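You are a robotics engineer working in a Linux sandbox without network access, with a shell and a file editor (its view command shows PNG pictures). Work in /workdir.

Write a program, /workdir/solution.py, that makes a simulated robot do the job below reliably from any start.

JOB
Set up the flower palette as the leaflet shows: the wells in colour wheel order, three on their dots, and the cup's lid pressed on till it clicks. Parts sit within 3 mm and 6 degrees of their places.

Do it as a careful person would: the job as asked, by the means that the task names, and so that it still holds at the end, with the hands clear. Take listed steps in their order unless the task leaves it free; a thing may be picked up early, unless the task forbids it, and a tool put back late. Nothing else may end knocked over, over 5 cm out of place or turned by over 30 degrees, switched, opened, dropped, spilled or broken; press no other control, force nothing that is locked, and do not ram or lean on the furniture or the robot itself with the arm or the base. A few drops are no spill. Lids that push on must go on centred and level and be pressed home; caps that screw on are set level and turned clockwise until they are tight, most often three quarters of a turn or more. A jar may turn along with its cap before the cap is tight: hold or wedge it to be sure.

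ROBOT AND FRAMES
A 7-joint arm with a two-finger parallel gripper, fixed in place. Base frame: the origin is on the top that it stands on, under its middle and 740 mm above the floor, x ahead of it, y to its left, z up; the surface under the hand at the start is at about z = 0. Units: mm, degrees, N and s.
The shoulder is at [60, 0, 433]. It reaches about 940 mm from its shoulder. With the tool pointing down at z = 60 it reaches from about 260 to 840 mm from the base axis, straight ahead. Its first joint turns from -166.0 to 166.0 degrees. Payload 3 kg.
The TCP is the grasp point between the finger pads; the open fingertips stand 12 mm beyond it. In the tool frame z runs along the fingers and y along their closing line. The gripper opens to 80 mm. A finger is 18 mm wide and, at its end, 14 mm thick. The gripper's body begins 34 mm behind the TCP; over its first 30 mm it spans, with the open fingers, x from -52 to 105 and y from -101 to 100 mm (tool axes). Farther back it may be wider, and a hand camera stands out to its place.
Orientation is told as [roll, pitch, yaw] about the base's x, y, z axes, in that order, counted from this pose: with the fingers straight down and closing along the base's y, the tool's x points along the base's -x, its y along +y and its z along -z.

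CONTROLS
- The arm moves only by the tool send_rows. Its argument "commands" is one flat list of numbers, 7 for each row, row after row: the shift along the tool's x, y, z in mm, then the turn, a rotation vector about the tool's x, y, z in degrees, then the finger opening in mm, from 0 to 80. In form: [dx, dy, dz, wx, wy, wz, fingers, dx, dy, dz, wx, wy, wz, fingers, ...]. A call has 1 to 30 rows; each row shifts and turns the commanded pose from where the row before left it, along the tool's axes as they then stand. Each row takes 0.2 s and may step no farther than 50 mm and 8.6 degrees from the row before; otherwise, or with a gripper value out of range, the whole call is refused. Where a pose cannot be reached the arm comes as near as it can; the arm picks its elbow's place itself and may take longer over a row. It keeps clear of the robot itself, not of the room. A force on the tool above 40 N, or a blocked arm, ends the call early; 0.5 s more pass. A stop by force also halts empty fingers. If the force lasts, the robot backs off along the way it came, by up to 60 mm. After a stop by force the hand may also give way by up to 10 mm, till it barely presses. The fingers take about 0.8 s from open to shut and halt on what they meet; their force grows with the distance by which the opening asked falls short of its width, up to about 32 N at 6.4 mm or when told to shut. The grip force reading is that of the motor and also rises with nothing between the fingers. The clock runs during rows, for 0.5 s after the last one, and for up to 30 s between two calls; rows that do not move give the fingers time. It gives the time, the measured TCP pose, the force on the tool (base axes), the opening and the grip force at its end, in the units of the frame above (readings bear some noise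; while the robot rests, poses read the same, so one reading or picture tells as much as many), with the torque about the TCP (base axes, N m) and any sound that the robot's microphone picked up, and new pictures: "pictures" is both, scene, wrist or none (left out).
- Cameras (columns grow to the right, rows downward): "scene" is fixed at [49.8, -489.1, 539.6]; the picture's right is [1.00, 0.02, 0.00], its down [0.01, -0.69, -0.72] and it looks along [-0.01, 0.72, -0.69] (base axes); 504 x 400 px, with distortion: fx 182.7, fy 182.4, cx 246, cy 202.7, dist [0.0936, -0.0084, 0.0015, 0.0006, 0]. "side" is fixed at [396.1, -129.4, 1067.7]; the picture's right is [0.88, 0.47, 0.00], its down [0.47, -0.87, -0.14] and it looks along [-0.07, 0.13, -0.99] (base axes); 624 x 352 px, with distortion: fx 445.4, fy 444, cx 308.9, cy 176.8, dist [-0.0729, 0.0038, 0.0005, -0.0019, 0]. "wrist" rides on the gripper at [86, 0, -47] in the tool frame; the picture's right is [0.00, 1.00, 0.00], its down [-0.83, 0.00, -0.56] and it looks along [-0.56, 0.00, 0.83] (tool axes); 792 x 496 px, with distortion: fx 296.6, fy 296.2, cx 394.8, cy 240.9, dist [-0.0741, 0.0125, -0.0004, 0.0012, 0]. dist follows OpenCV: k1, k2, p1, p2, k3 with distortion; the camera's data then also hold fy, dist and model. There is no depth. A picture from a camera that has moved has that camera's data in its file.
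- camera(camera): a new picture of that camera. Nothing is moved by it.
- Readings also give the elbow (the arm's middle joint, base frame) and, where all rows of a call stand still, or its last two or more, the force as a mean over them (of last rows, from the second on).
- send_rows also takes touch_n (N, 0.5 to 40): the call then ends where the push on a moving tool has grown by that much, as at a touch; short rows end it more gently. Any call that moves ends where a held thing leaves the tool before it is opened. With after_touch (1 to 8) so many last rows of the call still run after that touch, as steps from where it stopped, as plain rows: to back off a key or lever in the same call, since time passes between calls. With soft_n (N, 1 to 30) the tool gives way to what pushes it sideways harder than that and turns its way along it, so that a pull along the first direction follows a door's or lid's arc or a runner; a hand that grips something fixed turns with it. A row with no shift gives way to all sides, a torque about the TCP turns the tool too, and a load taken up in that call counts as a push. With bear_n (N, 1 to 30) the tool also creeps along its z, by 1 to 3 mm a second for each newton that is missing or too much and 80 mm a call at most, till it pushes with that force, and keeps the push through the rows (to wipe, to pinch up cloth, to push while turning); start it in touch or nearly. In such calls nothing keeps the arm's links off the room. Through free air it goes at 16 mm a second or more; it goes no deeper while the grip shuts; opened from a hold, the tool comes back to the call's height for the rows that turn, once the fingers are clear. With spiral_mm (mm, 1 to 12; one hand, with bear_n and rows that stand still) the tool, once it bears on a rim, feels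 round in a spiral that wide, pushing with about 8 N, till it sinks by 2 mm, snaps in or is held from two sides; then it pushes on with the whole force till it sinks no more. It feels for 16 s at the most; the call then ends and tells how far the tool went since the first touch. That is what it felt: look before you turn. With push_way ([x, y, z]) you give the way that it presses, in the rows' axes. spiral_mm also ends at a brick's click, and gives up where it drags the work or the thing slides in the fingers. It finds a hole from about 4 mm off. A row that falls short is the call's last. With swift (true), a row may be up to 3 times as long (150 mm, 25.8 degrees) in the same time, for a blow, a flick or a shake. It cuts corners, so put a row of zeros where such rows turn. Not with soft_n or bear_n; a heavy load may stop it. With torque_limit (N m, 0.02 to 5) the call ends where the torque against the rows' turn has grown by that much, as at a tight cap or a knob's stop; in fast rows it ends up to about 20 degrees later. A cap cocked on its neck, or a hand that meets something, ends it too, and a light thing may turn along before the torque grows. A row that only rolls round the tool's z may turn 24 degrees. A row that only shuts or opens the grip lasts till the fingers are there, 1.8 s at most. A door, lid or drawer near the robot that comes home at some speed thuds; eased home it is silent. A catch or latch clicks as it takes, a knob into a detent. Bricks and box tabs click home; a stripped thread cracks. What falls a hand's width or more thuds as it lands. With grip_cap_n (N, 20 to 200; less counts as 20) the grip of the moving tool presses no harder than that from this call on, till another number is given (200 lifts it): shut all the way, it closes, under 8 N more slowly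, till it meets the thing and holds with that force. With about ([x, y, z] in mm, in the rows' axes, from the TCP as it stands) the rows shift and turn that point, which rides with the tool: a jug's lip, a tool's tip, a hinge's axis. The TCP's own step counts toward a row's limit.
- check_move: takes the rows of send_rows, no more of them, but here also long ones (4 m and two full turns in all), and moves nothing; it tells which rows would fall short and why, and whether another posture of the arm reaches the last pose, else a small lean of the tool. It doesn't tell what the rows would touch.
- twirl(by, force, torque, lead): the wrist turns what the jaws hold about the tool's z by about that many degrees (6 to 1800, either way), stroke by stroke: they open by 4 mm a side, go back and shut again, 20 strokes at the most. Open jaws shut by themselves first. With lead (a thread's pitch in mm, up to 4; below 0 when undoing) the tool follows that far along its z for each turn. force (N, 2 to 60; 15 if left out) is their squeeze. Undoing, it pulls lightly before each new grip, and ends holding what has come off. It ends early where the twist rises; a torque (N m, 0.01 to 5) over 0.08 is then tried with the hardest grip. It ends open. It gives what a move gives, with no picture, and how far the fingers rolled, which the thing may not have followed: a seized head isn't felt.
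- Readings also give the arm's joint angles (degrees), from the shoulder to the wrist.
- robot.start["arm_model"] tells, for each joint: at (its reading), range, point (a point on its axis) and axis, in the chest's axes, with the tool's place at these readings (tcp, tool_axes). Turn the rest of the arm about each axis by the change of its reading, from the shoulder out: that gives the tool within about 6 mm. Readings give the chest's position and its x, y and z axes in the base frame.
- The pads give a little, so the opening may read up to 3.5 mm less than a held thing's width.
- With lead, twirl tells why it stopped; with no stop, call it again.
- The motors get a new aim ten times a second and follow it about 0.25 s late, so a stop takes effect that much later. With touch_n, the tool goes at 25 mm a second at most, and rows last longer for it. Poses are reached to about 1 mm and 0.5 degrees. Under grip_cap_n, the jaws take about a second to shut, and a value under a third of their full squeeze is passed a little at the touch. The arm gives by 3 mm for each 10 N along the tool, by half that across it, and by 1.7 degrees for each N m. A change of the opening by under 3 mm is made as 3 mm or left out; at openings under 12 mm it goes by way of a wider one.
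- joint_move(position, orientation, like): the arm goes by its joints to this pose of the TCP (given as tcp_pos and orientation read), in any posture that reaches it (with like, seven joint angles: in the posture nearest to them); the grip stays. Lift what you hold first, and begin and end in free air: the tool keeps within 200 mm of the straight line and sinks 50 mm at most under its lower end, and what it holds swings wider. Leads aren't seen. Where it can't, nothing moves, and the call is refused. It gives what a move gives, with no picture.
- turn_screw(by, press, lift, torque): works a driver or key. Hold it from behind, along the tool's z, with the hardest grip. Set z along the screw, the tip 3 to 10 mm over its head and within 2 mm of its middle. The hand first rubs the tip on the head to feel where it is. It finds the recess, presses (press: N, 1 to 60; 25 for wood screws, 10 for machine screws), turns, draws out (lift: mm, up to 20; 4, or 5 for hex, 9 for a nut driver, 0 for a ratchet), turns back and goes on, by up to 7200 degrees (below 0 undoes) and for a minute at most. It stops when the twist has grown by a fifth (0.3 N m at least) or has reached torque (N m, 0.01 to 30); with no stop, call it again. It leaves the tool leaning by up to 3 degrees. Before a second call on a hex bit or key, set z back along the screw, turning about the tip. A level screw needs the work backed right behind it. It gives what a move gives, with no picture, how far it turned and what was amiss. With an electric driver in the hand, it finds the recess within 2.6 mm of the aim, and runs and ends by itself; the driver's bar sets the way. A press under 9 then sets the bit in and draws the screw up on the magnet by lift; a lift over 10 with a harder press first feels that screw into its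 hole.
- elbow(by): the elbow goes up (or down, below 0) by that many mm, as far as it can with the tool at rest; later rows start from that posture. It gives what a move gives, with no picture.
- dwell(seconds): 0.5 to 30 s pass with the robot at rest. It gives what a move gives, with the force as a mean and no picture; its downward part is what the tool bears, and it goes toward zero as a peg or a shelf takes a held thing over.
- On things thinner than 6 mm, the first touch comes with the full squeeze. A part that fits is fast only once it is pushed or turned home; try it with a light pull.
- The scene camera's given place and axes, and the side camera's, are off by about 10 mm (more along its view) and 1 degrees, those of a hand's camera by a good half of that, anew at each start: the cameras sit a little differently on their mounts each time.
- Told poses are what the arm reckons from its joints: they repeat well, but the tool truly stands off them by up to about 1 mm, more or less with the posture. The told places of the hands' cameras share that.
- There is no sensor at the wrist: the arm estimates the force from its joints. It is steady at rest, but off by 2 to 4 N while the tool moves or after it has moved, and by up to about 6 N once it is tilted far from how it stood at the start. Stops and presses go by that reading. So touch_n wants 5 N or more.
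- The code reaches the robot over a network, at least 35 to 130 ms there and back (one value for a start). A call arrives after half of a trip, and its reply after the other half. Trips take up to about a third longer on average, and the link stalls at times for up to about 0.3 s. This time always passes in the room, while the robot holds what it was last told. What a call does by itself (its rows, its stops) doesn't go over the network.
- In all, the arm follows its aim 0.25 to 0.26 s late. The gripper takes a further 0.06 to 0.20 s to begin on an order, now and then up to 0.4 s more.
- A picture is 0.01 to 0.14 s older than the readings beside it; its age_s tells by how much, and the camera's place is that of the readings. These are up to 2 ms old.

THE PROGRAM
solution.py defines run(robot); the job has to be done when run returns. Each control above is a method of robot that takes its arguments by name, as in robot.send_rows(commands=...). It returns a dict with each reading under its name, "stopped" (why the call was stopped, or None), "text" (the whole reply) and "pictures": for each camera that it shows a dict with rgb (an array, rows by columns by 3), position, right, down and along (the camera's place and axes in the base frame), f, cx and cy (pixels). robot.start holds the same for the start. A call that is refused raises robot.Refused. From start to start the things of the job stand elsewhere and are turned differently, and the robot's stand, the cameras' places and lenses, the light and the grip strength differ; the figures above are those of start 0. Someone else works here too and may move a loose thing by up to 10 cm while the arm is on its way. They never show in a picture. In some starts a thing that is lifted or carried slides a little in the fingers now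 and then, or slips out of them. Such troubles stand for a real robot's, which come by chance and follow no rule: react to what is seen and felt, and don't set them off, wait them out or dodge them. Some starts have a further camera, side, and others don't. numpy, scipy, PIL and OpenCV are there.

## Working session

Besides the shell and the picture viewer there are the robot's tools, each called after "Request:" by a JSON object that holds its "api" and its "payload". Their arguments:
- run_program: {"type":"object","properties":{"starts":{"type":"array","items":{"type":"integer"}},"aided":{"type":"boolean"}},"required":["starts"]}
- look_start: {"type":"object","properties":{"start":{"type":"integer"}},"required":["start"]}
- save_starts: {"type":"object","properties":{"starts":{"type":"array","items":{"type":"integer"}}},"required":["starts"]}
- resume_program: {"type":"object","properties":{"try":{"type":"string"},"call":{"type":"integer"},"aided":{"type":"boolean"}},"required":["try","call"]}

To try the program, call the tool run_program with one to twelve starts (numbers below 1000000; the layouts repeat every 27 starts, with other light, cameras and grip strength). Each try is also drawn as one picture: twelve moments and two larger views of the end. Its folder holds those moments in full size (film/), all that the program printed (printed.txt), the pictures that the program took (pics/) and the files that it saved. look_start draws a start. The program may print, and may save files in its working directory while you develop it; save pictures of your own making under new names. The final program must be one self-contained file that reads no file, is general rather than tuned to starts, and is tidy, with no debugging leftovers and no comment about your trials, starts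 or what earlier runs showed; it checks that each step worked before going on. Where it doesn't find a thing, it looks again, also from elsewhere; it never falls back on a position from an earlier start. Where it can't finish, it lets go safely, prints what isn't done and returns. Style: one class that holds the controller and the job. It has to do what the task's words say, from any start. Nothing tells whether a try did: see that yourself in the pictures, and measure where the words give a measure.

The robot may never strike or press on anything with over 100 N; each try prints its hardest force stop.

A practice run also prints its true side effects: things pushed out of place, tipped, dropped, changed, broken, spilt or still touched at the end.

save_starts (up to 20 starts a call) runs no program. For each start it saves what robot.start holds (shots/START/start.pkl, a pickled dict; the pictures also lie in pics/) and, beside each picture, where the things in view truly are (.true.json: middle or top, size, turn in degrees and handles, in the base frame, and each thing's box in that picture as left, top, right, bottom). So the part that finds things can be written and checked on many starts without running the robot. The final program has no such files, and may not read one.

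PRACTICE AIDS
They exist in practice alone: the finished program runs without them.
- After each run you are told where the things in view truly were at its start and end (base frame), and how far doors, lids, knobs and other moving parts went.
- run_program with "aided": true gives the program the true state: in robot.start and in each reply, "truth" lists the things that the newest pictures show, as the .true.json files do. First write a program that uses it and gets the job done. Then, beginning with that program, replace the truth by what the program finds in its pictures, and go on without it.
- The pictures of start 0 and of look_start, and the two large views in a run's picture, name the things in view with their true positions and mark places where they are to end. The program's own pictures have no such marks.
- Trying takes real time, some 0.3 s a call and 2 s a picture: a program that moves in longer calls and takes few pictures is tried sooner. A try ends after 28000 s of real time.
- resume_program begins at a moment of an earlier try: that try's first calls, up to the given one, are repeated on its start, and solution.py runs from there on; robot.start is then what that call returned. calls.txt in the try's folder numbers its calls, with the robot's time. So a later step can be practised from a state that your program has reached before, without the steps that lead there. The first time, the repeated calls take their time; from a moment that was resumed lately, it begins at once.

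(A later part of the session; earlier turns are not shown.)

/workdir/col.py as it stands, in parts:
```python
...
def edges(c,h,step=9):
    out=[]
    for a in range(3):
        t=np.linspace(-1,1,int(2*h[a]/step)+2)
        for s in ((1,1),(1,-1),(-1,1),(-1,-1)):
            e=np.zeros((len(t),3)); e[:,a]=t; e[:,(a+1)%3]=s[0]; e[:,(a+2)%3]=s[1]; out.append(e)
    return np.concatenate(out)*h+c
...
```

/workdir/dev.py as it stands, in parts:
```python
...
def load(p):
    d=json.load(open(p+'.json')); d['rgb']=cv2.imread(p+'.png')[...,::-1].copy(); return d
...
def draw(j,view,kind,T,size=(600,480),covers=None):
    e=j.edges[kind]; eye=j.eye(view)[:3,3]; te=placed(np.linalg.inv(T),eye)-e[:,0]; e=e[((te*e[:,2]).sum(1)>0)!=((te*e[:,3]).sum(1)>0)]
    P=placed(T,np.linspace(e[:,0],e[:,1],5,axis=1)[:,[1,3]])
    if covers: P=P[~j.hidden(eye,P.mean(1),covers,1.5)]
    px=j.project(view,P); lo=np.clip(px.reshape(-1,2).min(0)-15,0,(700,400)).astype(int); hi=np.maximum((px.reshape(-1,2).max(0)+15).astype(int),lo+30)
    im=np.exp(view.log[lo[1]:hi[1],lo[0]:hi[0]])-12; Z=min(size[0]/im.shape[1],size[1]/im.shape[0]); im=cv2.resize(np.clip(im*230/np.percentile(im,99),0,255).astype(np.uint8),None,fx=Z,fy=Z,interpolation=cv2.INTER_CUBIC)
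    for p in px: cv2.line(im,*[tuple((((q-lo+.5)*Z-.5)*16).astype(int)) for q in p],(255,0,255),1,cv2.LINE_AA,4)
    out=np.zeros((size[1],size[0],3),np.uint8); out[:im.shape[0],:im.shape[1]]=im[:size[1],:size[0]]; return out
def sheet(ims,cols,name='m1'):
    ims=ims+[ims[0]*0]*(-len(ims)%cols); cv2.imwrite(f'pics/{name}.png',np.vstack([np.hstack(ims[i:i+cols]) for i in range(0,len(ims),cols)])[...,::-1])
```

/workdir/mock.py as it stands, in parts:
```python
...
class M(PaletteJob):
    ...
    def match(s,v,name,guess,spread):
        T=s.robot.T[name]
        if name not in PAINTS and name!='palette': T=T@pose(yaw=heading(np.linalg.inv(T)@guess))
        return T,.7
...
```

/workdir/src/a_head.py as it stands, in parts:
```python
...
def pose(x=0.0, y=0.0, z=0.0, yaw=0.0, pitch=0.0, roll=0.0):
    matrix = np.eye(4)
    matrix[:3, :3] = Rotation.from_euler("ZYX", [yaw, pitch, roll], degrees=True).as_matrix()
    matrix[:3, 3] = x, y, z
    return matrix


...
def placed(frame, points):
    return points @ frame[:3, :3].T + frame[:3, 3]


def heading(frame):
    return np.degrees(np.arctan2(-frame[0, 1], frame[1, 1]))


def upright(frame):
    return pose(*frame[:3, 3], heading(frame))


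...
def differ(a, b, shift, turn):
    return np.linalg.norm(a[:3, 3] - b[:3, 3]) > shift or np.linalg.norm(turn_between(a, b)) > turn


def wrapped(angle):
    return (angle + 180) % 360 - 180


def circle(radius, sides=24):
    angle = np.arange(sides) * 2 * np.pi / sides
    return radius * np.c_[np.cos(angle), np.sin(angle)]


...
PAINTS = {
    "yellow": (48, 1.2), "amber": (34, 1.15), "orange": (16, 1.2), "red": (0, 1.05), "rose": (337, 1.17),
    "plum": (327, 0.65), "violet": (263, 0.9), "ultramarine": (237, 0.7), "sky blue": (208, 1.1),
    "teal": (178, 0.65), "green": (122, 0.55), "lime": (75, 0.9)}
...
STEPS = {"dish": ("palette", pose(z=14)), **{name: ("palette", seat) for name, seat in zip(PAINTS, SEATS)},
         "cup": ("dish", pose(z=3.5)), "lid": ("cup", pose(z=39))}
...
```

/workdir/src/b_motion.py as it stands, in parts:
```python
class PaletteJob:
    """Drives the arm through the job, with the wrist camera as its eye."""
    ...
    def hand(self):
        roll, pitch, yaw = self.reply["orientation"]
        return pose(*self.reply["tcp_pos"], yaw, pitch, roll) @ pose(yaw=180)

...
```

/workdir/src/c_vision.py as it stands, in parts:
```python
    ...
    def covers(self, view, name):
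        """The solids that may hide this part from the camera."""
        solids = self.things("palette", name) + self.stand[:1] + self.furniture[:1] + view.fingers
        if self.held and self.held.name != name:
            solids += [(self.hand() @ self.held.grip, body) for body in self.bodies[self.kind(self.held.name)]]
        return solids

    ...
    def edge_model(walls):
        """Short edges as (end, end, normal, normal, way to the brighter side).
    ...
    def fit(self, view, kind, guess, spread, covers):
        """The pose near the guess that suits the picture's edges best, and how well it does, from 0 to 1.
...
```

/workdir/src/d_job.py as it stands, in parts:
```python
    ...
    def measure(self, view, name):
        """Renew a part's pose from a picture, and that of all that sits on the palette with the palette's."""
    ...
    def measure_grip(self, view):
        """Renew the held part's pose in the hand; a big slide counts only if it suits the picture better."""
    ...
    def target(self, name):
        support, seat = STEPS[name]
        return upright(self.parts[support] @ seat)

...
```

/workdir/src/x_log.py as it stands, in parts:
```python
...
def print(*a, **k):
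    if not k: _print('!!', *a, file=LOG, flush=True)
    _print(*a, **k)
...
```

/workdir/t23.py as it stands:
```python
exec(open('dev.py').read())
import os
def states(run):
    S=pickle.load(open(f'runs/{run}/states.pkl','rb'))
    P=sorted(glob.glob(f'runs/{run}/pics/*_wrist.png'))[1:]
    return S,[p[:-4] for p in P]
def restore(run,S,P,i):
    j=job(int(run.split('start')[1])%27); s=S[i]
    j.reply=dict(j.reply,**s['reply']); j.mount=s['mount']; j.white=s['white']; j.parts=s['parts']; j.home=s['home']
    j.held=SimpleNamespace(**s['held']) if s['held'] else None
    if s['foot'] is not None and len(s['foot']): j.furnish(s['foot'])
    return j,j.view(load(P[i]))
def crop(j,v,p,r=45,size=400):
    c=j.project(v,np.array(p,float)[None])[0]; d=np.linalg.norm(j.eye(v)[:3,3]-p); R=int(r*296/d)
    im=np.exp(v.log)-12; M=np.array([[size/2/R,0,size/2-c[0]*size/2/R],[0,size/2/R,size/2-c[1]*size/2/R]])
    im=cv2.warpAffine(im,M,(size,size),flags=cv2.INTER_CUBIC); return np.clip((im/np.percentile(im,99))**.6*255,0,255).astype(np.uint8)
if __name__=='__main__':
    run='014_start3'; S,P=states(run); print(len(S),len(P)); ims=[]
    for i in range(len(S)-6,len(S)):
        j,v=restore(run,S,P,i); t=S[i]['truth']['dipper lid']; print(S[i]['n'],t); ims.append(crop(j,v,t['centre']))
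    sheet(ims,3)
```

```bash
cd /workdir; cat dev.py; cat > t34.py <<'P'
# replay the grip measurements of saved runs with the current code
exec(open('t23.py').read().split("if __name__")[0])
import sys, copy
from multiprocessing import Pool
NAMES = {'dish': 'round mixing dish', 'cup': 'dipper cup', 'lid': 'dipper lid', 'palette': 'palette base', **{n: n + ' well' for n in PAINTS}}
MID={'dish':13,'cup':23,'lid':12.5}
def one(run):
    S,P=states(run); out=[]; grip=None
    if len(S)!=len(P): return out
    for i,s in enumerate(S):
        if not s['held']: grip=None; continue
        name=s['held']['name']
        if s['caller'] not in('take','put'): continue
        if ONLY and PaletteJob.kind(name) not in ONLY: continue
        j,v=restore(run,S,P,i)
        if s['caller']=='put' and grip is not None: j.held.grip=grip
        j.measure_grip(v); grip=j.held.grip; T=j.hand()@grip; t=s['truth'].get(NAMES[name])
        if not t: continue
        e=placed(T,np.array([0,0,MID.get(name,10.)]))-t['centre']
        e=e@upright(j.hand())[:3,:3]
        out.append((run,s['n'],name,s['caller'],e,wrapped(heading(T)-t['yaw']-90)*(name in PAINTS),np.degrees(np.arccos(min(1,T[2,2]))),t['tilt'],j.held.seen))
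    return out
ONLY=sys.argv[1].split(',') if len(sys.argv)>1 else None
runs=[r[5:] for r in sorted(glob.glob('runs/*')) if os.path.exists(r+'/states.pkl') and r[5:8] in ('018','019','020','024','027','028','029','030','031','032')]
with Pool(os.cpu_count()) as p: R=sum(p.map(one,runs),[])
for kind in ('well','dish','cup','lid'):
    r=[x for x in R if PaletteJob.kind(x[2])==kind and x[3]=='put']
    if not r: continue
    E=np.array([x[4] for x in r]); print(kind,len(r),'mean',E.mean(0).round(2),'sd',E.std(0).round(2),'max',np.abs(E).max(0).round(1),'unseen',sum(not x[8] for x in r))
    for x in r:
        if np.hypot(*x[4][:2])>(1.6 if kind=='lid' else 2.6) or abs(x[4][2])>2.5 or abs(x[5])>3: print('   ',x[0],x[1],x[2],x[4].round(1),round(x[5],1),round(x[6]),x[7],x[8])
P
nproc; time python3 t34.py
```

```text
import json,glob,pickle,time,sys
exec(''.join(open(f).read() for f in sorted(glob.glob('src/[a-d]_[hmvj]*.py'))))
def load(p):
    d=json.load(open(p+'.json')); d['rgb']=cv2.imread(p+'.png')[...,::-1].copy(); return d
def job(n=8):
    class R: start=pickle.load(open(f'shots/{n}/start.pkl','rb'))
    return PaletteJob(R)
def at(j,p,width=80):
    """view of a saved picture; sets the job's hand pose from the camera's"""
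    v=j.view(load(p)); c=np.eye(4); c[:3,:3]=np.array([[0,1,0],[-.8290,0,-.5592],[-.5592,0,.8290]]).T; c[:3,3]=86,0,-47
    h=v.told@np.linalg.inv(c)@np.diag([1,-1,-1,1.])
    j.reply=dict(j.reply,tcp_pos=h[:3,3],orientation=Rotation.from_matrix((h@pose(yaw=180))[:3,:3]).as_euler('xyz',degrees=True),grip_width=width); return v
def draw(j,view,kind,T,size=(600,480),covers=None):
    e=j.edges[kind]; eye=j.eye(view)[:3,3]; te=placed(np.linalg.inv(T),eye)-e[:,0]; e=e[((te*e[:,2]).sum(1)>0)!=((te*e[:,3]).sum(1)>0)]
    P=placed(T,np.linspace(e[:,0],e[:,1],5,axis=1)[:,[1,3]])
    if covers: P=P[~j.hidden(eye,P.mean(1),covers,1.5)]
    px=j.project(view,P); lo=np.clip(px.reshape(-1,2).min(0)-15,0,(700,400)).astype(int); hi=np.maximum((px.reshape(-1,2).max(0)+15).astype(int),lo+30)
    im=np.exp(view.log[lo[1]:hi[1],lo[0]:hi[0]])-12; Z=min(size[0]/im.shape[1],size[1]/im.shape[0]); im=cv2.resize(np.clip(im*230/np.percentile(im,99),0,255).astype(np.uint8),None,fx=Z,fy=Z,interpolation=cv2.INTER_CUBIC)
    for p in px: cv2.line(im,*[tuple((((q-lo+.5)*Z-.5)*16).astype(int)) for q in p],(255,0,255),1,cv2.LINE_AA,4)
    out=np.zeros((size[1],size[0],3),np.uint8); out[:im.shape[0],:im.shape[1]]=im[:size[1],:size[0]]; return out
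def sheet(ims,cols,name='m1'):
    ims=ims+[ims[0]*0]*(-len(ims)%cols); cv2.imwrite(f'pics/{name}.png',np.vstack([np.hstack(ims[i:i+cols]) for i in range(0,len(ims),cols)])[...,::-1])
2
well 642 mean [-0.86  0.08  0.16] sd [0.97 0.76 0.79] max [5.1 2.8 4.9] unseen 0
    019_start1 74 yellow [-1.9 -1.2 -3. ] -0.1 3 1 True
    019_start1 76 yellow [-2.7 -1.4 -3. ] -0.5 3 1 True
    019_start1 247 violet [-2.8 -0.7 -0.7] -0.3 0 0 True
    019_start19 239 teal [-3.5  0.4  0.1] 0.0 0 0 True
    019_start19 241 teal [-4.1  0.4 -0.3] -0.0 0 1 True
    019_start19 265 green [-2.8  0.  -0.3] -0.1 0 0 True
    019_start8 277 green [-1.9 -2.   0.2] 0.2 0 0 True
    020_start11 65 yellow [-2.8  0.8  1.8] 0.3 0 1 True
    020_start11 67 yellow [-3.4  0.7  1. ] 0.1 0 1 True
    020_start11 112 orange [-1.9  2.1  1.4] 0.5 0 1 True
    020_start11 114 orange [-3.4  2.3  0.9] 0.7 0 1 True
    020_start11 139 red [-2.6  2.7  0.2] -0.1 0 0 True
    020_start11 141 red [-3.   1.9 -0. ] 0.5 0 0 True
    020_start11 162 rose [-3.3  2.1  0.1] 0.4 0 0 True
    020_start11 164 rose [-3.3  2.6 -0.3] 0.5 0 0 True
    020_start11 186 plum [-4.1  1.5 -1.5] 0.3 0 0 True
    020_start11 188 plum [-3.8  2.1 -1.5] 0.3 0 0 True
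    020_start11 210 violet [-3.6  1.7 -0.5] 0.0 0 0 True
    020_start11 212 violet [-3.6  0.7 -0.1] -0.3 0 0 True
    020_start11 265 sky blue [-4.8 -0.1  0.8] -2.5 0 2 True
    020_start11 267 sky blue [-4.2  0.   0.8] -1.9 0 2 True
    020_start11 316 teal [-2.   2.   0.1] 0.1 0 0 True
    020_start11 318 teal [-2.9  2.1  0.7] 0.5 0 0 True
    020_start11 340 green [-2.6  1.4  1.2] 0.4 0 1 True
    020_start11 342 green [-2.9  1.2  1.5] 0.4 0 1 True
    020_start11 363 lime [-3.6  1.4  0.9] 0.4 0 0 True
    020_start11 365 lime [-4.2  1.2  1. ] 0.6 0 0 True
    024_start10 189 plum [-2.2  1.  -4.2] -0.8 6 5 True
    024_start10 191 plum [-1.3  1.3 -3.4] -1.8 6 5 True
    024_start10 197 plum [-2.2  1.7 -4.1] -1.8 6 5 True
    024_start10 199 plum [-1.5  0.9 -4. ] -1.0 5 4 True
    024_start12 111 orange [4.6 1.5 1.8] 1.1 5 10 True
    024_start12 113 orange [5.1 1.5 2.4] 1.1 5 10 True
    024_start12 169 rose [-2.7 -0.   0.1] -0.1 0 0 True
    024_start12 171 rose [-2.6  0.3 -0.1] -0.5 0 0 True
    024_start12 231 plum [ 2.4 -0.3  2.7] -0.4 8 14 True
    024_start12 387 teal [-2.3 -0.6 -4.1] 0.4 0 0 True
    024_start12 410 teal [-1.4  0.5 -3.3] -0.8 3 4 True
    024_start4 262 ultramarine [-1.2 -1.2 -4.5] -0.5 2 0 True
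    024_start4 264 ultramarine [-0.4 -1.6 -2.7] 1.0 2 0 True
    024_start5 100 orange [-2.8  0.2 -0.3] 0.2 0 0 True
    024_start5 123 red [-2.8 -0.6 -0.3] -0.6 1 1 True
    027_start21 77 amber [3.5 0.7 4.6] -33.6 3 4 True
    027_start21 80 amber [1.8 1.7 3.9] -33.6 0 2 True
    027_start21 82 amber [2.1 2.8 4.9] -34.0 0 2 True
    027_start21 288 ultramarine [-2.6  0.5 -0.1] -0.2 0 0 True
dish 50 mean [-0.29  0.18 -0.09] sd [0.82 0.48 0.3 ] max [3.  1.  0.9] unseen 0
    020_start11 42 dish [-3.   0.7 -0. ] -0.0 0 0 True
    020_start11 44 dish [-3.   1.   0.1] -0.0 0 0 True
cup 50 mean [-0.75  0.14 -0.04] sd [0.78 0.57 0.38] max [3.7 1.2 0.8] unseen 0
    020_start11 390 cup [-3.2  1.2  0.4] -0.0 0 0 True
    020_start11 392 cup [-3.7  0.6 -0.3] -0.0 0 0 True
lid 54 mean [ 0.78 -0.02  0.7 ] sd [1.3 0.7 1. ] max [3.8 1.8 2.7] unseen 0
    019_start8 427 lid [ 1.7 -0.6  1.1] -0.0 0 0 True
    019_start8 429 lid [ 2.  -0.6  0.9] -0.0 0 0 True
    020_start10 430 lid [2.2 0.4 2.5] -0.0 0 0 True
    020_start2 366 lid [ 3.7 -0.3  2.2] -0.0 5 0 True
    020_start2 368 lid [2.  0.1 1.9] -0.0 4 5 True
    020_start6 398 lid [-1.8 -0.2  0.3] -0.0 0 0 True
    020_start9 373 lid [-0.8 -1.5 -0.7] -0.0 0 0 True
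    024_start10 441 lid [1.9 1.2 1.5] -0.0 0 0 True
    024_start10 443 lid [1.7 1.1 1.6] -0.0 0 0 True
    024_start4 417 lid [2.3 0.6 1.6] -0.0 0 0 True
    027_start17 400 lid [-0.2 -1.6 -0. ] -0.0 0 0 True
    027_start17 402 lid [ 1.3 -1.8  1.9] -0.0 2 0 True
    027_start20 394 lid [ 2.8 -1.1  2.7] -0.0 1 0 True
    027_start20 396 lid [ 2.4 -0.8  2.4] -0.0 0 2 True
    027_start20 438 lid [ 3.8 -0.1  2. ] -0.0 0 3 True
    027_start20 440 lid [ 3.6 -0.3  2.7] -0.0 0 3 True
    027_start24 366 lid [ 2.9 -1.2  2.3] -0.0 0 1 True
    027_start24 368 lid [ 2.7 -0.6  2.1] -0.0 0 1 True
real	1m12.493s
user	2m12.343s
sys	0m1.662s
```

```bash
cd /workdir; cat > t35.py <<'P'
# relative error (held part against its support) at the last picture before each final put, for variants of measure_grip
exec(open('t23.py').read().split("if __name__")[0])
import sys, copy
from multiprocessing import Pool
NAMES = {'dish': 'round mixing dish', 'cup': 'dipper cup', 'lid': 'dipper lid', 'palette': 'palette base', **{n: n + ' well' for n in PAINTS}}
MID={'dish':13,'cup':23,'lid':12.5}
exec(open('variants.py').read())
def one(run):
    S,P=states(run); out=[]; grips={}
    if len(S)!=len(P): return out
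    for i,s in enumerate(S):
        if not s['held']: grips={}; continue
        name=s['held']['name']
        if s['caller'] not in('take','put'): continue
        if ONLY and PaletteJob.kind(name) not in ONLY: continue
        j,v=restore(run,S,P,i); g0=j.held.grip
        if s['caller']=='take': grips={}; first=g0
        t=s['truth'].get(NAMES[name]); es={}
        for k,f in VARIANTS.items():
            j.held.grip=grips.get(k,g0); j.held.first=first; f(j,v); grips[k]=j.held.grip; T=j.hand()@j.held.grip
            if t: es[k]=np.r_[placed(T,np.array([0,0,MID.get(name,10.)]))-t['centre'],wrapped(heading(T)-t['yaw']-90)*(name in PAINTS),np.degrees(np.arccos(min(1,T[2,2])))-t['tilt']]
        last=s['caller']=='put' and not S[i+1]['held']
        sup=STEPS[name][0]; ts=s['truth'].get(NAMES[sup])
        if not(last and t and ts) or differ(upright(T),j.target(name),60,180): continue
        j.measure(v,sup); F=j.parts[sup]; TT=pose(*ts['centre'][:2],ts['foot_top_z'][0],ts['yaw']+90 if sup=='palette' else heading(F))
        es_=(F@STEPS[name][1])[:3,3]-(TT@STEPS[name][1])[:3,3]
        R=upright(j.hand())[:3,:3]
        out.append((run,s['n'],name,{k:np.r_[(e[:3]-es_)@R,e[3:]] for k,e in es.items()}))
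    return out
ONLY=sys.argv[1].split(',') if len(sys.argv)>1 else None
runs=[r[5:] for r in sorted(glob.glob('runs/*')) if os.path.exists(r+'/states.pkl') and r[5:8] in ('018','019','020','024','027','028','029','030','031','032')]
with Pool(os.cpu_count()) as p: R=sum(p.map(one,runs,1),[])
pickle.dump(R,open('t35.pkl','wb'))
for kind in ('well','dish','cup','lid'):
  for k in VARIANTS:
    r=[x for x in R if PaletteJob.kind(x[2])==kind]
    if not r: continue
    E=np.array([x[3][k] for x in r]); d=np.hypot(E[:,0],E[:,1])
    print(kind,k,len(r),'mean',E.mean(0).round(2),'sd',E.std(0).round(2),'max',np.abs(E).max(0).round(1),'>1.2:',(d>1.2).sum(),'>2:',(d>2).sum())
P
cat > variants.py <<'P'
def make(update, x=0.6, gain=0.05):
    def f(self, view):
        name, known, best = self.held.name, self.hand() @ self.held.grip, 0.0
        squash = np.diag([1, min(self.reply["grip_width"] / 16.9, 1) if name == "lid" else 1, 1, 1])
        trials = [(pose(), (0.6, 0.6, 0.05, 0.4, 0.1, 0.1)), (pose(), (x, 0.6, 3, 0.4, 3, 0.3))]
        trials += [(pose(z=10+z, pitch=tilt)@pose(z=-10), (1, 0.6, 2, 0.5, 4, 0.5)) for z in (-6, -12) for tilt in (0, 14, -14)]
        for index, (slide, spread) in enumerate(trials):
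            if index > 1 and best > 0.45:
                break
            frame, quality = self.match(view, name, known @ slide @ squash, spread)
            frame = known @ slide @ np.linalg.inv(known @ slide @ squash) @ frame
            if index == 0:
                if update and quality: self.held.grip = np.linalg.inv(self.hand()) @ frame
            elif quality > best + gain and differ(frame, known, 1.5, 2.5):
                self.held.grip = np.linalg.inv(self.hand()) @ frame
            best = max(best, quality)
        self.held.seen = best > 0
    return f
VARIANTS={'cur':PaletteJob.measure_grip,'none':lambda j,v:None,'upd':make(True),'keep':make(False),'keep.2':make(False,0.2)}
P
time python3 t35.py
```

```text
well cur 297 mean [-0.69 -0.    0.59 -0.02  0.06] sd [0.82 0.71 0.6  0.39 0.67] max [5.2 2.1 2.9 2.  5.8] >1.2: 107 >2: 26
well none 297 mean [-0.54 -0.11  0.46 -0.02  0.21] sd [0.98 0.87 0.65 0.43 0.85] max [4.1 2.6 3.8 2.2 7.6] >1.2: 147 >2: 37
well upd 297 mean [-0.76 -0.01  0.53 -0.02  0.09] sd [0.74 0.71 0.57 0.39 0.66] max [3.6 2.1 3.1 1.8 9.7] >1.2: 109 >2: 29
well keep 297 mean [-0.52 -0.08  0.56 -0.02  0.12] sd [0.95 0.85 0.91 0.42 0.67] max [4.1 2.6 9.1 2.2 9.7] >1.2: 129 >2: 34
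well keep.2 297 mean [-0.55 -0.1   0.48 -0.02  0.23] sd [0.98 0.86 1.05 0.43 1.35] max [ 4.1  2.6  9.1  2.1 19.9] >1.2: 137 >2: 37
dish cur 25 mean [-0.07 -0.04  0.31  0.    0.14] sd [0.45 0.39 0.51 0.   0.3 ] max [1.  0.8 1.  0.  1. ] >1.2: 0 >2: 0
dish none 25 mean [-0.22 -0.22  0.62  0.    0.31] sd [0.67 0.77 1.61 0.   0.45] max [1.6 1.7 8.1 0.  2.1] >1.2: 9 >2: 0
dish upd 25 mean [-0.07 -0.04  0.31  0.    0.14] sd [0.45 0.39 0.52 0.   0.3 ] max [1.  0.8 1.  0.  1. ] >1.2: 0 >2: 0
dish keep 25 mean [-0.26 -0.19  0.33  0.    0.23] sd [0.58 0.77 0.52 0.   0.27] max [1.5 1.7 1.2 0.  0.6] >1.2: 8 >2: 0
dish keep.2 25 mean [-0.22 -0.21  0.41  0.    0.26] sd [0.69 0.76 0.7  0.   0.3 ] max [1.8 1.7 2.8 0.  0.9] >1.2: 9 >2: 0
cup cur 25 mean [-0.32 -0.04 -0.27  0.    0.14] sd [0.52 0.48 0.36 0.   0.19] max [1.2 1.1 0.8 0.  0.7] >1.2: 2 >2: 0
cup none 25 mean [-0.24 -0.24 -0.37  0.    0.2 ] sd [0.74 0.75 0.39 0.   0.19] max [1.3 2.  0.9 0.  0.5] >1.2: 5 >2: 2
cup upd 25 mean [-0.32 -0.04 -0.27  0.    0.14] sd [0.52 0.48 0.36 0.   0.19] max [1.2 1.1 0.8 0.  0.7] >1.2: 2 >2: 0
cup keep 25 mean [-0.31 -0.17 -0.34  0.    0.2 ] sd [0.74 0.69 0.4  0.   0.19] max [1.3 2.  0.9 0.  0.5] >1.2: 4 >2: 2
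cup keep.2 25 mean [-0.24 -0.24 -0.37  0.    0.2 ] sd [0.74 0.75 0.39 0.   0.19] max [1.3 2.  0.9 0.  0.5] >1.2: 5 >2: 2
lid cur 25 mean [ 0.34 -0.03  0.31  0.    0.3 ] sd [0.96 0.46 1.19 0.   0.9 ] max [2.6 0.9 2.7 0.  2.8] >1.2: 8 >2: 2
lid none 25 mean [-0.43 -0.09 -0.21  0.    0.17] sd [0.78 0.73 0.8  0.   0.11] max [2.  1.5 2.5 0.  0.4] >1.2: 8 >2: 2
lid upd 25 mean [0.24 0.   0.34 0.   0.72] sd [0.77 0.49 1.14 0.   1.08] max [1.5 1.  2.7 0.  2.8] >1.2: 6 >2: 0
lid keep 25 mean [-0.03 -0.16  0.46  0.    0.77] sd [1.05 0.61 1.12 0.   1.33] max [2.1 1.6 3.1 0.  3.2] >1.2: 7 >2: 4
lid keep.2 25 mean [-0.27 -0.16 -0.08  0.    0.38] sd [0.89 0.7  0.88 0.   1.02] max [2.  1.5 2.5 0.  3.1] >1.2: 8 >2: 2
real	2m58.098s
user	5m39.476s
sys	0m2.008s
```

```bash
cd /workdir; python3 - <<'P'
import pickle,numpy as np
R=pickle.load(open('t35.pkl','rb'))
for r in R:
    if r[2]=='lid': print(r[0],r[1],*[r[3][k][[0,1,2,4]].round(1) for k in('cur','none','upd')])
for r in R:
    e=r[3]['upd']
    if r[2] not in('lid','cup','dish') and (np.hypot(*e[:2])>2.6 or abs(e[2])>2 or abs(e[4])>3): print(r[0],r[1],r[2],*[r[3][k].round(1) for k in('cur','upd')])
P
cat > t36.py <<'P'
exec(open('t23.py').read().split("if __name__")[0])
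ims=[]
for run in ('027_start24','024_start4','027_start17','020_start2','027_start20','024_start10'):
    S,P=states(run); i=[k for k,s in enumerate(S) if s['held'] and s['held']['name']=='lid' and s['caller']=='put'][1]
    j,v=restore(run,S,P,i); t=S[i]['truth']['dipper lid']; T=pose(*t['centre'][:2],t['centre'][2]-12.5,heading(j.hand()))
    sq=np.diag([1,min(j.reply['grip_width']/16.9,1),1,1]); print(run,j.reply['grip_width'],t['tilt'],t['size'])
    ims.append(draw(j,v,'lid',T@sq,(420,400),j.covers(v,'lid')))
sheet(ims,3)
P
python3 t36.py
```

```text
019_start1 483 [-0.  -0.1  0.2  2.8] [-0.6 -0.2 -0.7  0.2] [-0.3 -0.1 -0.8  0.3]
019_start19 389 [ 0.2 -0.1  0.1  0. ] [-1.  -0.3  0.1  0. ] [ 0.2 -0.1  0.1  0. ]
019_start8 429 [ 0.9 -0.3  0.9  0.2] [0.2 0.6 1.  0.1] [ 0.9 -0.3  1.6  2.7]
020_start10 430 [ 1.6 -0.1  2.   0.2] [-0.5 -0.7  0.2  0.3] [ 1.3 -0.2  1.8  0.8]
020_start11 419 [-0.1 -0.5 -0.1  0.2] [-0.5 -1.1 -0.   0.1] [-0.1 -0.5 -0.1  0.2]
020_start2 368 [ 1.4 -0.3  2.7 -1.3] [ 0.1 -0.5  1.4  0.4] [ 1.4 -0.3  2.7 -1.3]
020_start6 398 [-0.3 -0.1 -0.1  0. ] [ 1.   0.2 -0.1  0. ] [ 0.7 -0.1  1.5  1. ]
020_start7 402 [-0.4  0.6 -0.4  0.4] [-0.8  0.1 -0.4  0.4] [-0.4  0.6 -0.4  0.4]
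020_start9 375 [-0.5 -0.1 -0.8  0.2] [ 0.6  0.8 -0.8  0.1] [-0.5 -0.1 -0.8  0.2]
024_start10 443 [ 1.5 -0.2  1.3  0.1] [-0.5 -1.5 -0.4  0.2] [ 1.3 -0.3  1.   0.5]
024_start12 509 [-0.4 -0.1 -0.4  0.2] [ 0.1  0.4 -0.4  0.2] [ 0.6 -0.1  1.2  2.2]
024_start13 396 [-0.  -0.8 -0.3  0.2] [-0.9 -1.3 -0.3  0.1] [ 0.9 -0.7  1.   1.1]
024_start14 389 [-0.1  0.3 -0.8  0.1] [-0.1  0.4 -0.8  0.1] [-0.1  0.3 -0.8  0.1]
024_start15 376 [-0.1  0.8  1.1  2.7] [-1.4  0.7 -0.7  0.2] [-0.2  0.8  1.   2.5]
024_start19 367 [-0.6  0.  -0.6  0.1] [-2.  -0.4 -0.6  0.1] [-0.6  0.  -0.6  0.1]
024_start4 417 [ 2.5 -0.7  2.2  0.5] [ 0.8 -1.1  0.   0.1] [ 1.5 -0.8  1.5  1.5]
024_start5 374 [-1.4 -0.9 -2.5  0.1] [-1.9 -1.1 -2.5  0.1] [-1.4 -0.9 -2.5  0.1]
027_start16 480 [-0.2 -0.1 -0.5  0. ] [-0.  -0.5 -0.5  0. ] [ 0.  -0.   0.4  2.7]
027_start17 402 [0.3 0.1 1.1 1.8] [-1.6  0.3 -0.8  0.2] [-1.1 -0.  -0.8  0.2]
027_start18 380 [1.  0.7 0.7 0.2] [-0.   0.7  0.8  0.2] [1.  0.7 0.7 0.2]
027_start20 462 [ 1.2  0.   1.2 -0.9] [0.4 0.5 1.4 0.4] [ 1.1 -0.   1.1 -0.9]
027_start21 567 [ 0.   0.9 -0.7  0.2] [-0.9  0.2 -0.7  0.2] [ 0.   0.9 -0.7  0.2]
027_start22 381 [-0.2  0.3  0.   0.2] [-0.7  0.6  0.   0.2] [-0.2  0.3  0.   0.2]
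027_start23 397 [-0.4  0.  -0.9  0.1] [-0.8 -0.3 -0.9  0.1] [-0.4  0.  -0.9  0.1]
027_start24 368 [ 2.6  0.2  2.2 -0.9] [0.2 1.2 0.4 0.1] [0.2 1.  1.  2.8]
019_start1 408 lime [ 0.3  0.5  1.7 -0.5  0.3] [ 0.7  0.6  2.3 -0.7  1.7]
019_start19 241 teal [-3.  -0.2 -0.1 -0.  -0.8] [-3.  -0.2 -0.1 -0.  -0.8]
019_start8 203 violet [-3.6 -0.5 -0.5  0.7  0.1] [-3.6 -0.5 -0.5  0.7  0.1]
020_start2 75 amber [ 0.  -0.1  2.7  0.4  0.2] [ 0.  -0.1  2.7  0.4  0.2]
020_start9 75 amber [ 0.3 -1.   2.9  0.8 -1.8] [ 0.5 -1.   3.1  0.8 -1.7]
024_start12 113 orange [ 5.2  1.4  2.6  1.1 -5.2] [ 0.2  0.4  0.1 -1.8 -9.7]
024_start14 154 rose [-2.8  1.8 -0.7 -0.4  0.1] [-2.8  1.8 -0.7 -0.4  0.1]
027_start21 188 rose [-2.7 -1.8  0.4  0.9  0.1] [-2.7 -1.8  0.4  0.9  0.1]
027_start22 123 red [-2.2 -1.6  0.4 -0.3  0.2] [-2.2 -1.6  0.4 -0.3  0.2]
027_start23 184 plum [-3.5  1.  -0.6 -0.9  0.2] [-3.5  1.  -0.6 -0.9  0.2]
027_start23 220 violet [-2.9  0.  -0.9  0.2  0.1] [-2.9  0.  -0.9  0.2  0.1]
027_start24 16.3 1 [47.0, 46.0, 25.0]
024_start4 16.4 0 [47.0, 46.0, 25.0]
027_start17 16.7 0 [47.0, 46.0, 25.0]
020_start2 16.5 5 [47.0, 46.0, 25.0]
027_start20 16.3 2 [47.0, 46.0, 25.0]
024_start10 16.5 0 [47.0, 46.0, 25.0]
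```

View /workdir/pics/m1.png

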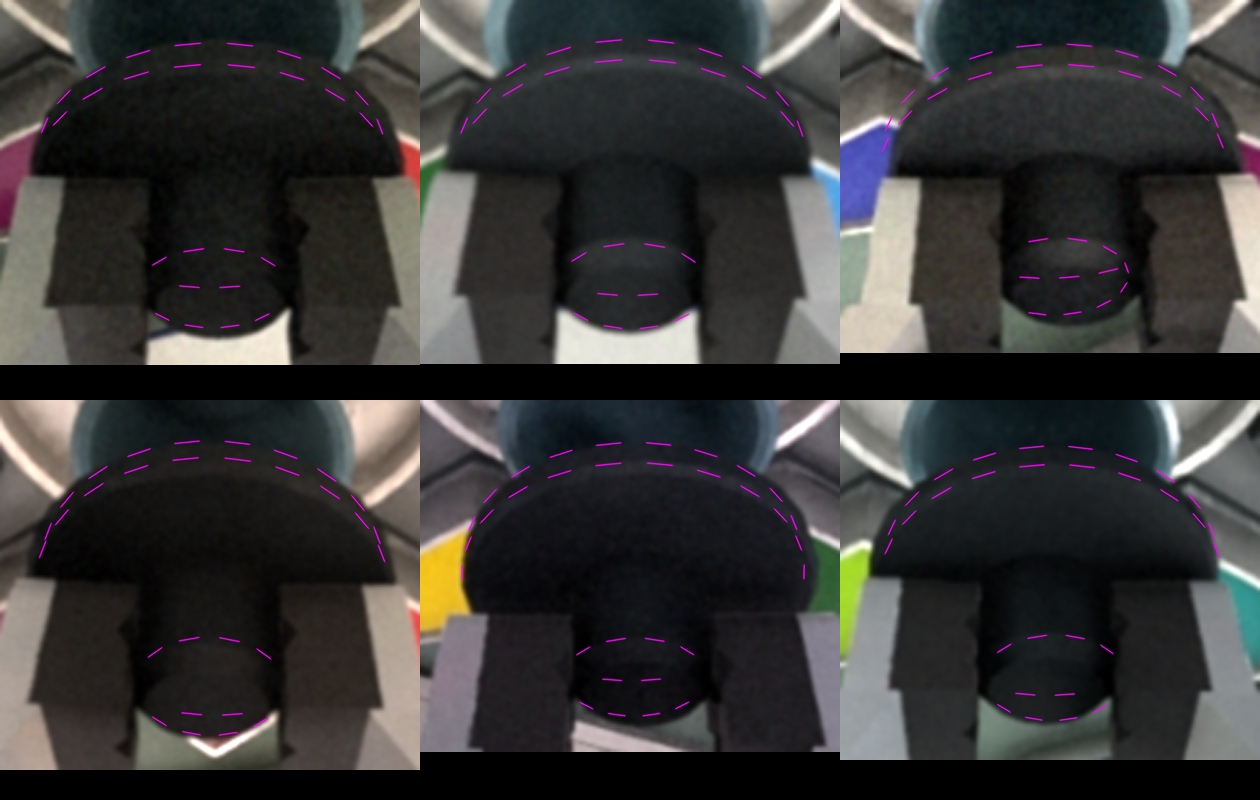

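```bash
cd /workdir; cat > t37.py <<'P'
exec(open('t23.py').read().split("if __name__")[0])
runs=[r[5:] for r in sorted(glob.glob('runs/*')) if os.path.exists(r+'/states.pkl') and r[5:8] in ('019','020','024','027')]
for run in runs:
    S,P=states(run); row=[]
    for i,s in enumerate(S):
        if s['held'] and s['held']['name']=='lid' and s['caller'] in('take','put'):
            j,v=restore(run,S,P,i); t=s['truth']['dipper lid']; T=pose(*t['centre'][:2],t['centre'][2]-12.5,heading(j.hand()))
            sc=np.arange(.88,1.09,.02); q=[j.fit(v,'lid',T@np.diag([1,k,1,1]),np.array((1,1,.05,0,.1,.1)),j.covers(v,'lid'))[1] for k in sc]
            row.append('w%.1f k%.2f q%.2f'%(j.reply['grip_width'],sc[np.argmax(q)],max(q)))
    print(run,' | '.join(row[:3]))
P
python3 t37.py
```

```text
019_start1 w15.8 k0.92 q0.53 | w15.8 k0.92 q0.45 | w16.9 k1.00 q0.54
019_start19 w15.2 k0.92 q0.68 | w15.2 k0.92 q0.57 | w16.7 k1.00 q0.64
019_start8 w15.7 k0.92 q0.65 | w15.7 k0.94 q0.67 | w17.0 k1.00 q0.66
020_start10 w15.0 k0.92 q0.69 | w15.2 k0.92 q0.65 | w16.6 k1.00 q0.65
020_start11 w15.8 k0.90 q0.54 | w15.8 k0.96 q0.60 | w16.9 k1.02 q0.59
020_start2 w15.2 k0.92 q0.58 | w15.2 k0.92 q0.51 | w16.5 k1.04 q0.59
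020_start4 
020_start5 
020_start6 w15.9 k0.94 q0.57 | w15.6 k0.94 q0.61 | w16.8 k1.02 q0.60
020_start7 w15.1 k0.92 q0.61 | w15.1 k0.92 q0.66 | w16.6 k1.00 q0.69
020_start9 w15.2 k0.92 q0.61 | w15.2 k0.90 q0.57 | w16.8 k1.00 q0.64
024_start10 w15.0 k0.92 q0.69 | w15.0 k0.92 q0.65 | w16.5 k1.00 q0.69
024_start12 w15.4 k0.90 q0.59 | w15.4 k0.92 q0.62 | w16.7 k1.00 q0.57
024_start13 w15.1 k0.90 q0.60 | w15.1 k0.90 q0.60 | w16.6 k1.00 q0.67
024_start14 w15.4 k0.92 q0.62 | w15.4 k0.92 q0.60 | w16.6 k1.00 q0.65
024_start15 w15.5 k0.92 q0.59 | w15.5 k0.92 q0.54 | w16.7 k0.98 q0.50
024_start19 w15.2 k0.92 q0.67 | w15.2 k0.90 q0.61 | w16.7 k1.00 q0.58
024_start4 w15.2 k0.92 q0.58 | w15.2 k0.90 q0.50 | w16.4 k1.00 q0.61
024_start5 w15.6 k0.90 q0.53 | w15.6 k0.94 q0.54 | w16.8 k1.02 q0.56
027_start16 w16.0 k0.94 q0.55 | w15.6 k0.94 q0.52 | w16.8 k1.00 q0.55
027_start17 w15.6 k0.92 q0.63 | w15.6 k0.92 q0.66 | w16.7 k1.00 q0.71
027_start18 w15.6 k0.92 q0.62 | w15.6 k0.94 q0.67 | w16.7 k1.00 q0.69
027_start20 w15.2 k0.92 q0.66 | w14.9 k0.92 q0.58 | w16.3 k0.98 q0.58
027_start21 w15.4 k0.92 q0.71 | w15.4 k0.92 q0.72 | w16.6 k1.00 q0.65
027_start22 w15.0 k0.90 q0.61 | w15.0 k0.90 q0.61 | w16.7 k1.00 q0.60
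027_start23 w15.4 k0.92 q0.47 | w15.4 k0.92 q0.56 | w16.6 k1.00 q0.65
027_start24 w14.8 k0.90 q0.58 | w14.8 k0.90 q0.55 | w16.3 k1.00 q0.53
```

```bash
cd /workdir; cat > variants.py <<'P'
def make(gain=0.06, zs=(0,-6,-12), tilts=(0,7,-7,14,-14), enough=2, x=0.6):
    def f(self, view):
        name, known = self.held.name, self.hand() @ self.held.grip
        shapes = [np.diag([1, squash, 1, 1]) for squash in ((1, 0.92) if name == "lid" else (1,))]
        def trial(slide, spread):
            return max((self.match(view, name, known @ slide @ shape, spread) for shape in shapes), key=lambda fit: fit[1])
        frame, quality = trial(pose(), (0.6, 0.6, 0.05, 0.4, 0.1, 0.1))
        if quality < enough:
            slides = [trial(pose(z=10 + z, pitch=tilt) @ pose(z=-10), (x, 0.6, 2, 0.4, 2, 0.3)) for z in zs for tilt in tilts]
            if self.held.cost >= 60:
                slides += [trial(pose(yaw=yaw), (3, 3, 1, 6, 2, 2)) for yaw in (0, 15, -15)]
            slid, better = max(slides, key=lambda fit: fit[1])
            if better > quality + gain: frame, quality = slid, better
        if quality:
            frame[:3, :3] = Rotation.from_matrix(frame[:3, :3]).as_matrix()
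            self.held.grip = np.linalg.inv(self.hand()) @ frame
        self.held.seen = quality > 0
    return f
VARIANTS={'a':make(),'b':make(gain=0.1,enough=0.6)}
P
python3 - <<'P'
s=open('/workdir/t35.py').read()
s=s.replace("        if not(last and t and ts) or differ(upright(T),j.target(name),60,180): continue\n","""        for k,e in es.items():
            if last and (abs(e[2])>2.2 or abs(e[3])>2.5 or abs(e[4])>3 or np.hypot(*e[:2])>4.5): print(run,s['n'],name,k,e.round(1),t['tilt'],j.held.cost,flush=True)
        if not(last and t and ts) or differ(upright(T),j.target(name),60,180): continue
""")
open('/workdir/t35.py','w').write(s)
P
time python3 t35.py
```

```text
019_start19 389 lid b [ 0.7  0.6  0.7 -0.   3.3] 0 0.0
019_start8 429 lid a [ 1.5  1.2  1.6 -0.   3.2] 0 0.0
019_start8 429 lid b [ 1.5  1.2  1.6 -0.   3.2] 0 0.0
020_start2 52 yellow a [-0.3  0.7  2.2  0.4  1.7] 0 0.0
020_start11 267 sky blue b [ 0.6 -3.1  1.  -4.5 -0.8] 2 60.0
020_start11 294 sky blue a [ 2.1  1.6  2.2 -0.2  0.2] 1 0.0
020_start11 294 sky blue b [ 2.1  1.6  2.2 -0.2  0.2] 1 0.0
020_start6 398 lid b [ 1.6 -0.2  1.6 -0.   3.4] 0 0.0
020_start9 75 amber a [-0.   1.3  2.3  0.8 -1.7] 2 18.0
020_start9 75 amber b [-0.   1.3  2.3  0.8 -1.7] 2 18.0
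020_start9 327 lime a [-0.5  0.6  3.3 -0.6  3.2] 0 0.0
024_start12 113 orange a [ 0.6  0.6 -0.4 -2.2 -9.9] 10 0.0
024_start12 113 orange b [ 0.6  0.6 -0.4 -2.2 -9.9] 10 0.0
024_start12 204 plum a [ -1.7  -1.9   3.6 -12.7   1.4] 0 97.5
024_start12 204 plum b [ -1.7  -1.9   3.6 -12.7   1.4] 0 97.5
024_start12 389 teal a [ 0.9 -0.3 -0.  -0.8  4.1] 0 105.0
024_start12 389 teal b [ 0.9 -0.3 -0.  -0.8  4.1] 0 105.0
024_start12 509 lid a [ 0.8  0.   1.7 -0.   3.2] 0 0.0
024_start4 107 amber a [0.1 0.6 2.4 0.6 2.1] 0 18.0
024_start4 107 amber b [0.1 0.6 2.4 0.6 2.1] 0 18.0
024_start4 264 ultramarine a [ 1.6  0.3 -5.7 -0.1  3.5] 0 52.5
027_start16 88 amber a [ 0.3 -2.2 -3.4  0.   5.3] 1 45.0
027_start16 88 amber b [ 0.4 -2.3 -3.6  0.1  7.7] 1 45.0
027_start16 480 lid a [ 2.2 -3.7 -1.3 -0.   6.6] 0 0.0
027_start16 480 lid b [-0.7 -0.7  0.4 -0.   3.1] 0 0.0
027_start21 82 amber a [ 1.7 -2.   4.4  0.1 -0.2] 2 37.5
027_start21 82 amber b [ 1.7 -2.   4.4  0.1 -0.2] 2 37.5
027_start21 240 violet a [0.7 0.1 3.6 0.1 7.6] 5 37.5
027_start21 240 violet b [0.7 0.1 3.6 0.1 7.6] 5 37.5
027_start22 381 lid b [-0.4 -0.2  0.4 -0.   3. ] 0 0.0
027_start23 397 lid a [-5.3 -2.4 -0.8 -0.   4.2] 0 0.0
027_start23 397 lid b [ 0.1  0.6  1.6 -0.   3. ] 0 0.0
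well a 297 mean [-0.61  0.    0.7  -0.03  0.24] sd [0.75 0.69 0.73 0.38 0.8 ] max [3.6 2.1 4.8 2.2 9.9] >1.2: 97 >2: 20
well b 297 mean [-0.71 -0.    0.58 -0.03  0.12] sd [0.75 0.7  0.58 0.39 0.7 ] max [3.6 2.1 3.1 2.2 9.9] >1.2: 105 >2: 24
dish a 25 mean [-0.07 -0.02  0.3   0.    0.14] sd [0.45 0.39 0.54 0.   0.3 ] max [1.  0.8 1.2 0.  1. ] >1.2: 0 >2: 0
dish b 25 mean [-0.07 -0.02  0.3   0.    0.14] sd [0.45 0.39 0.54 0.   0.3 ] max [1.  0.8 1.2 0.  1. ] >1.2: 0 >2: 0
cup a 25 mean [-0.32 -0.04 -0.27  0.    0.14] sd [0.52 0.48 0.36 0.   0.19] max [1.2 1.1 0.8 0.  0.7] >1.2: 2 >2: 0
cup b 25 mean [-0.32 -0.04 -0.27  0.    0.14] sd [0.52 0.48 0.36 0.   0.19] max [1.2 1.1 0.8 0.  0.7] >1.2: 2 >2: 0
lid a 25 mean [-0.54 -0.03  0.26  0.    2.17] sd [1.55 0.45 1.03 0.   1.62] max [6.2 0.8 2.1 0.  6.6] >1.2: 5 >2: 2
lid b 25 mean [-0.27 -0.04  0.07  0.    1.33] sd [0.56 0.46 0.9  0.   1.53] max [1.4 1.  2.5 0.  3.4] >1.2: 2 >2: 0
real	5m52.156s
user	11m24.591s
sys	0m1.868s
```

```bash
cd /workdir; cat > t38.py <<'P'
exec(open('t23.py').read().split("if __name__")[0])
runs=[r[5:] for r in sorted(glob.glob('runs/*')) if os.path.exists(r+'/states.pkl') and r[5:8] in ('019','020','024','027')]
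cases=[]
for run in runs:
    S,P=states(run); I=[i for i,s in enumerate(S) if s['held'] and s['held']['name']=='lid' and s['caller'] in('take','put')]
    if not I: continue
    for tag,i,k in(('tray',I[0]-1,1),('lift',I[0],.92),('above',I[2],1)):
        j,v=restore(run,S,P,i); t=S[i]['truth']['dipper lid']
        if t['tilt']>1: continue
        T=pose(*t['centre'][:2],t['foot_top_z'][0],heading(j.hand())); cases.append((tag,j,v,T@np.diag([1,k,1,1]),j.covers(v,'lid')))
def ev(p,spread=(1,1,.05,0,.1,.1)):
    E=PaletteJob.edge_model([(circle(p[0]),p[1],p[2],1,(0,0)),(circle(p[3],12),p[4],None,1,(0,0))]); r={}
    for tag,j,v,T,c in cases:
        j.edges['lid']=E; F,q=j.fit(v,'lid',T,np.array(spread),c); d=np.linalg.inv(T)@F; r.setdefault(tag,[]).append([q,*d[:3,3],np.degrees(-np.arcsin(d[2,0]))])
    return {k:np.mean(x,0) for k,x in r.items()}
p=np.array([23.4,10.5,7.2,9,23.6]); sc=lambda r:sum(x[0] for x in r.values()); best=sc(ev(p))
print(ev(p),ev(p,(.6,.6,2,0,2,.3)))
for step in(.6,.3,.3):
    for i in range(5):
        for s in(step,-step):
            while True:
                c=p.copy(); c[i]+=s; x=sc(ev(c))
                if x>best+.003: p,best=c,x
                else: break
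    print(p,best,flush=True)
print(ev(p),ev(p,(.6,.6,2,0,2,.3)))
P
time python3 t38.py
```

```text
{'tray': array([ 0.71640729, -0.15316542, -0.15253498,  0.00516894,  0.0382851 ]), 'lift': array([ 0.6082476 , -0.29801976, -0.1505873 , -0.00889759,  0.0148859 ]), 'above': array([ 0.61581883,  0.01326497,  0.07788627, -0.00447927,  0.01711102])} {'tray': array([ 0.73804013, -0.25945189, -0.15132972,  0.06266746,  0.24157857]), 'lift': array([ 0.6755048 , -0.49075093, -0.14119361,  0.86143188,  1.89370576]), 'above': array([ 0.68598386, -0.21450624,  0.11189788,  0.9332899 ,  2.03685252])}
[23.4 10.5  7.8  9.  23.6] 2.00719890261937
[23.4 10.8  7.8  9.  23.9] 2.0343211238247187
[23.4 10.8  7.8  9.3 23.9] 2.072928728099688
{'tray': array([ 0.75071903,  0.14550148, -0.13543252, -0.01932945, -0.01603975]), 'lift': array([ 0.66528642,  0.09383513, -0.14130791,  0.00699209,  0.01840136]), 'above': array([0.65692328, 0.2660563 , 0.1169729 , 0.00555318, 0.01095205])} {'tray': array([ 0.78036546, -0.03479406, -0.13948276, -0.12403754, -0.00124994]), 'lift': array([ 0.73727951, -0.01157179, -0.12747621,  0.7232456 ,  1.40702162]), 'above': array([0.71900254, 0.19240999, 0.12031979, 0.79318662, 1.71010823])}
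real	0m47.304s
user	1m25.543s
sys	0m0.818s
```

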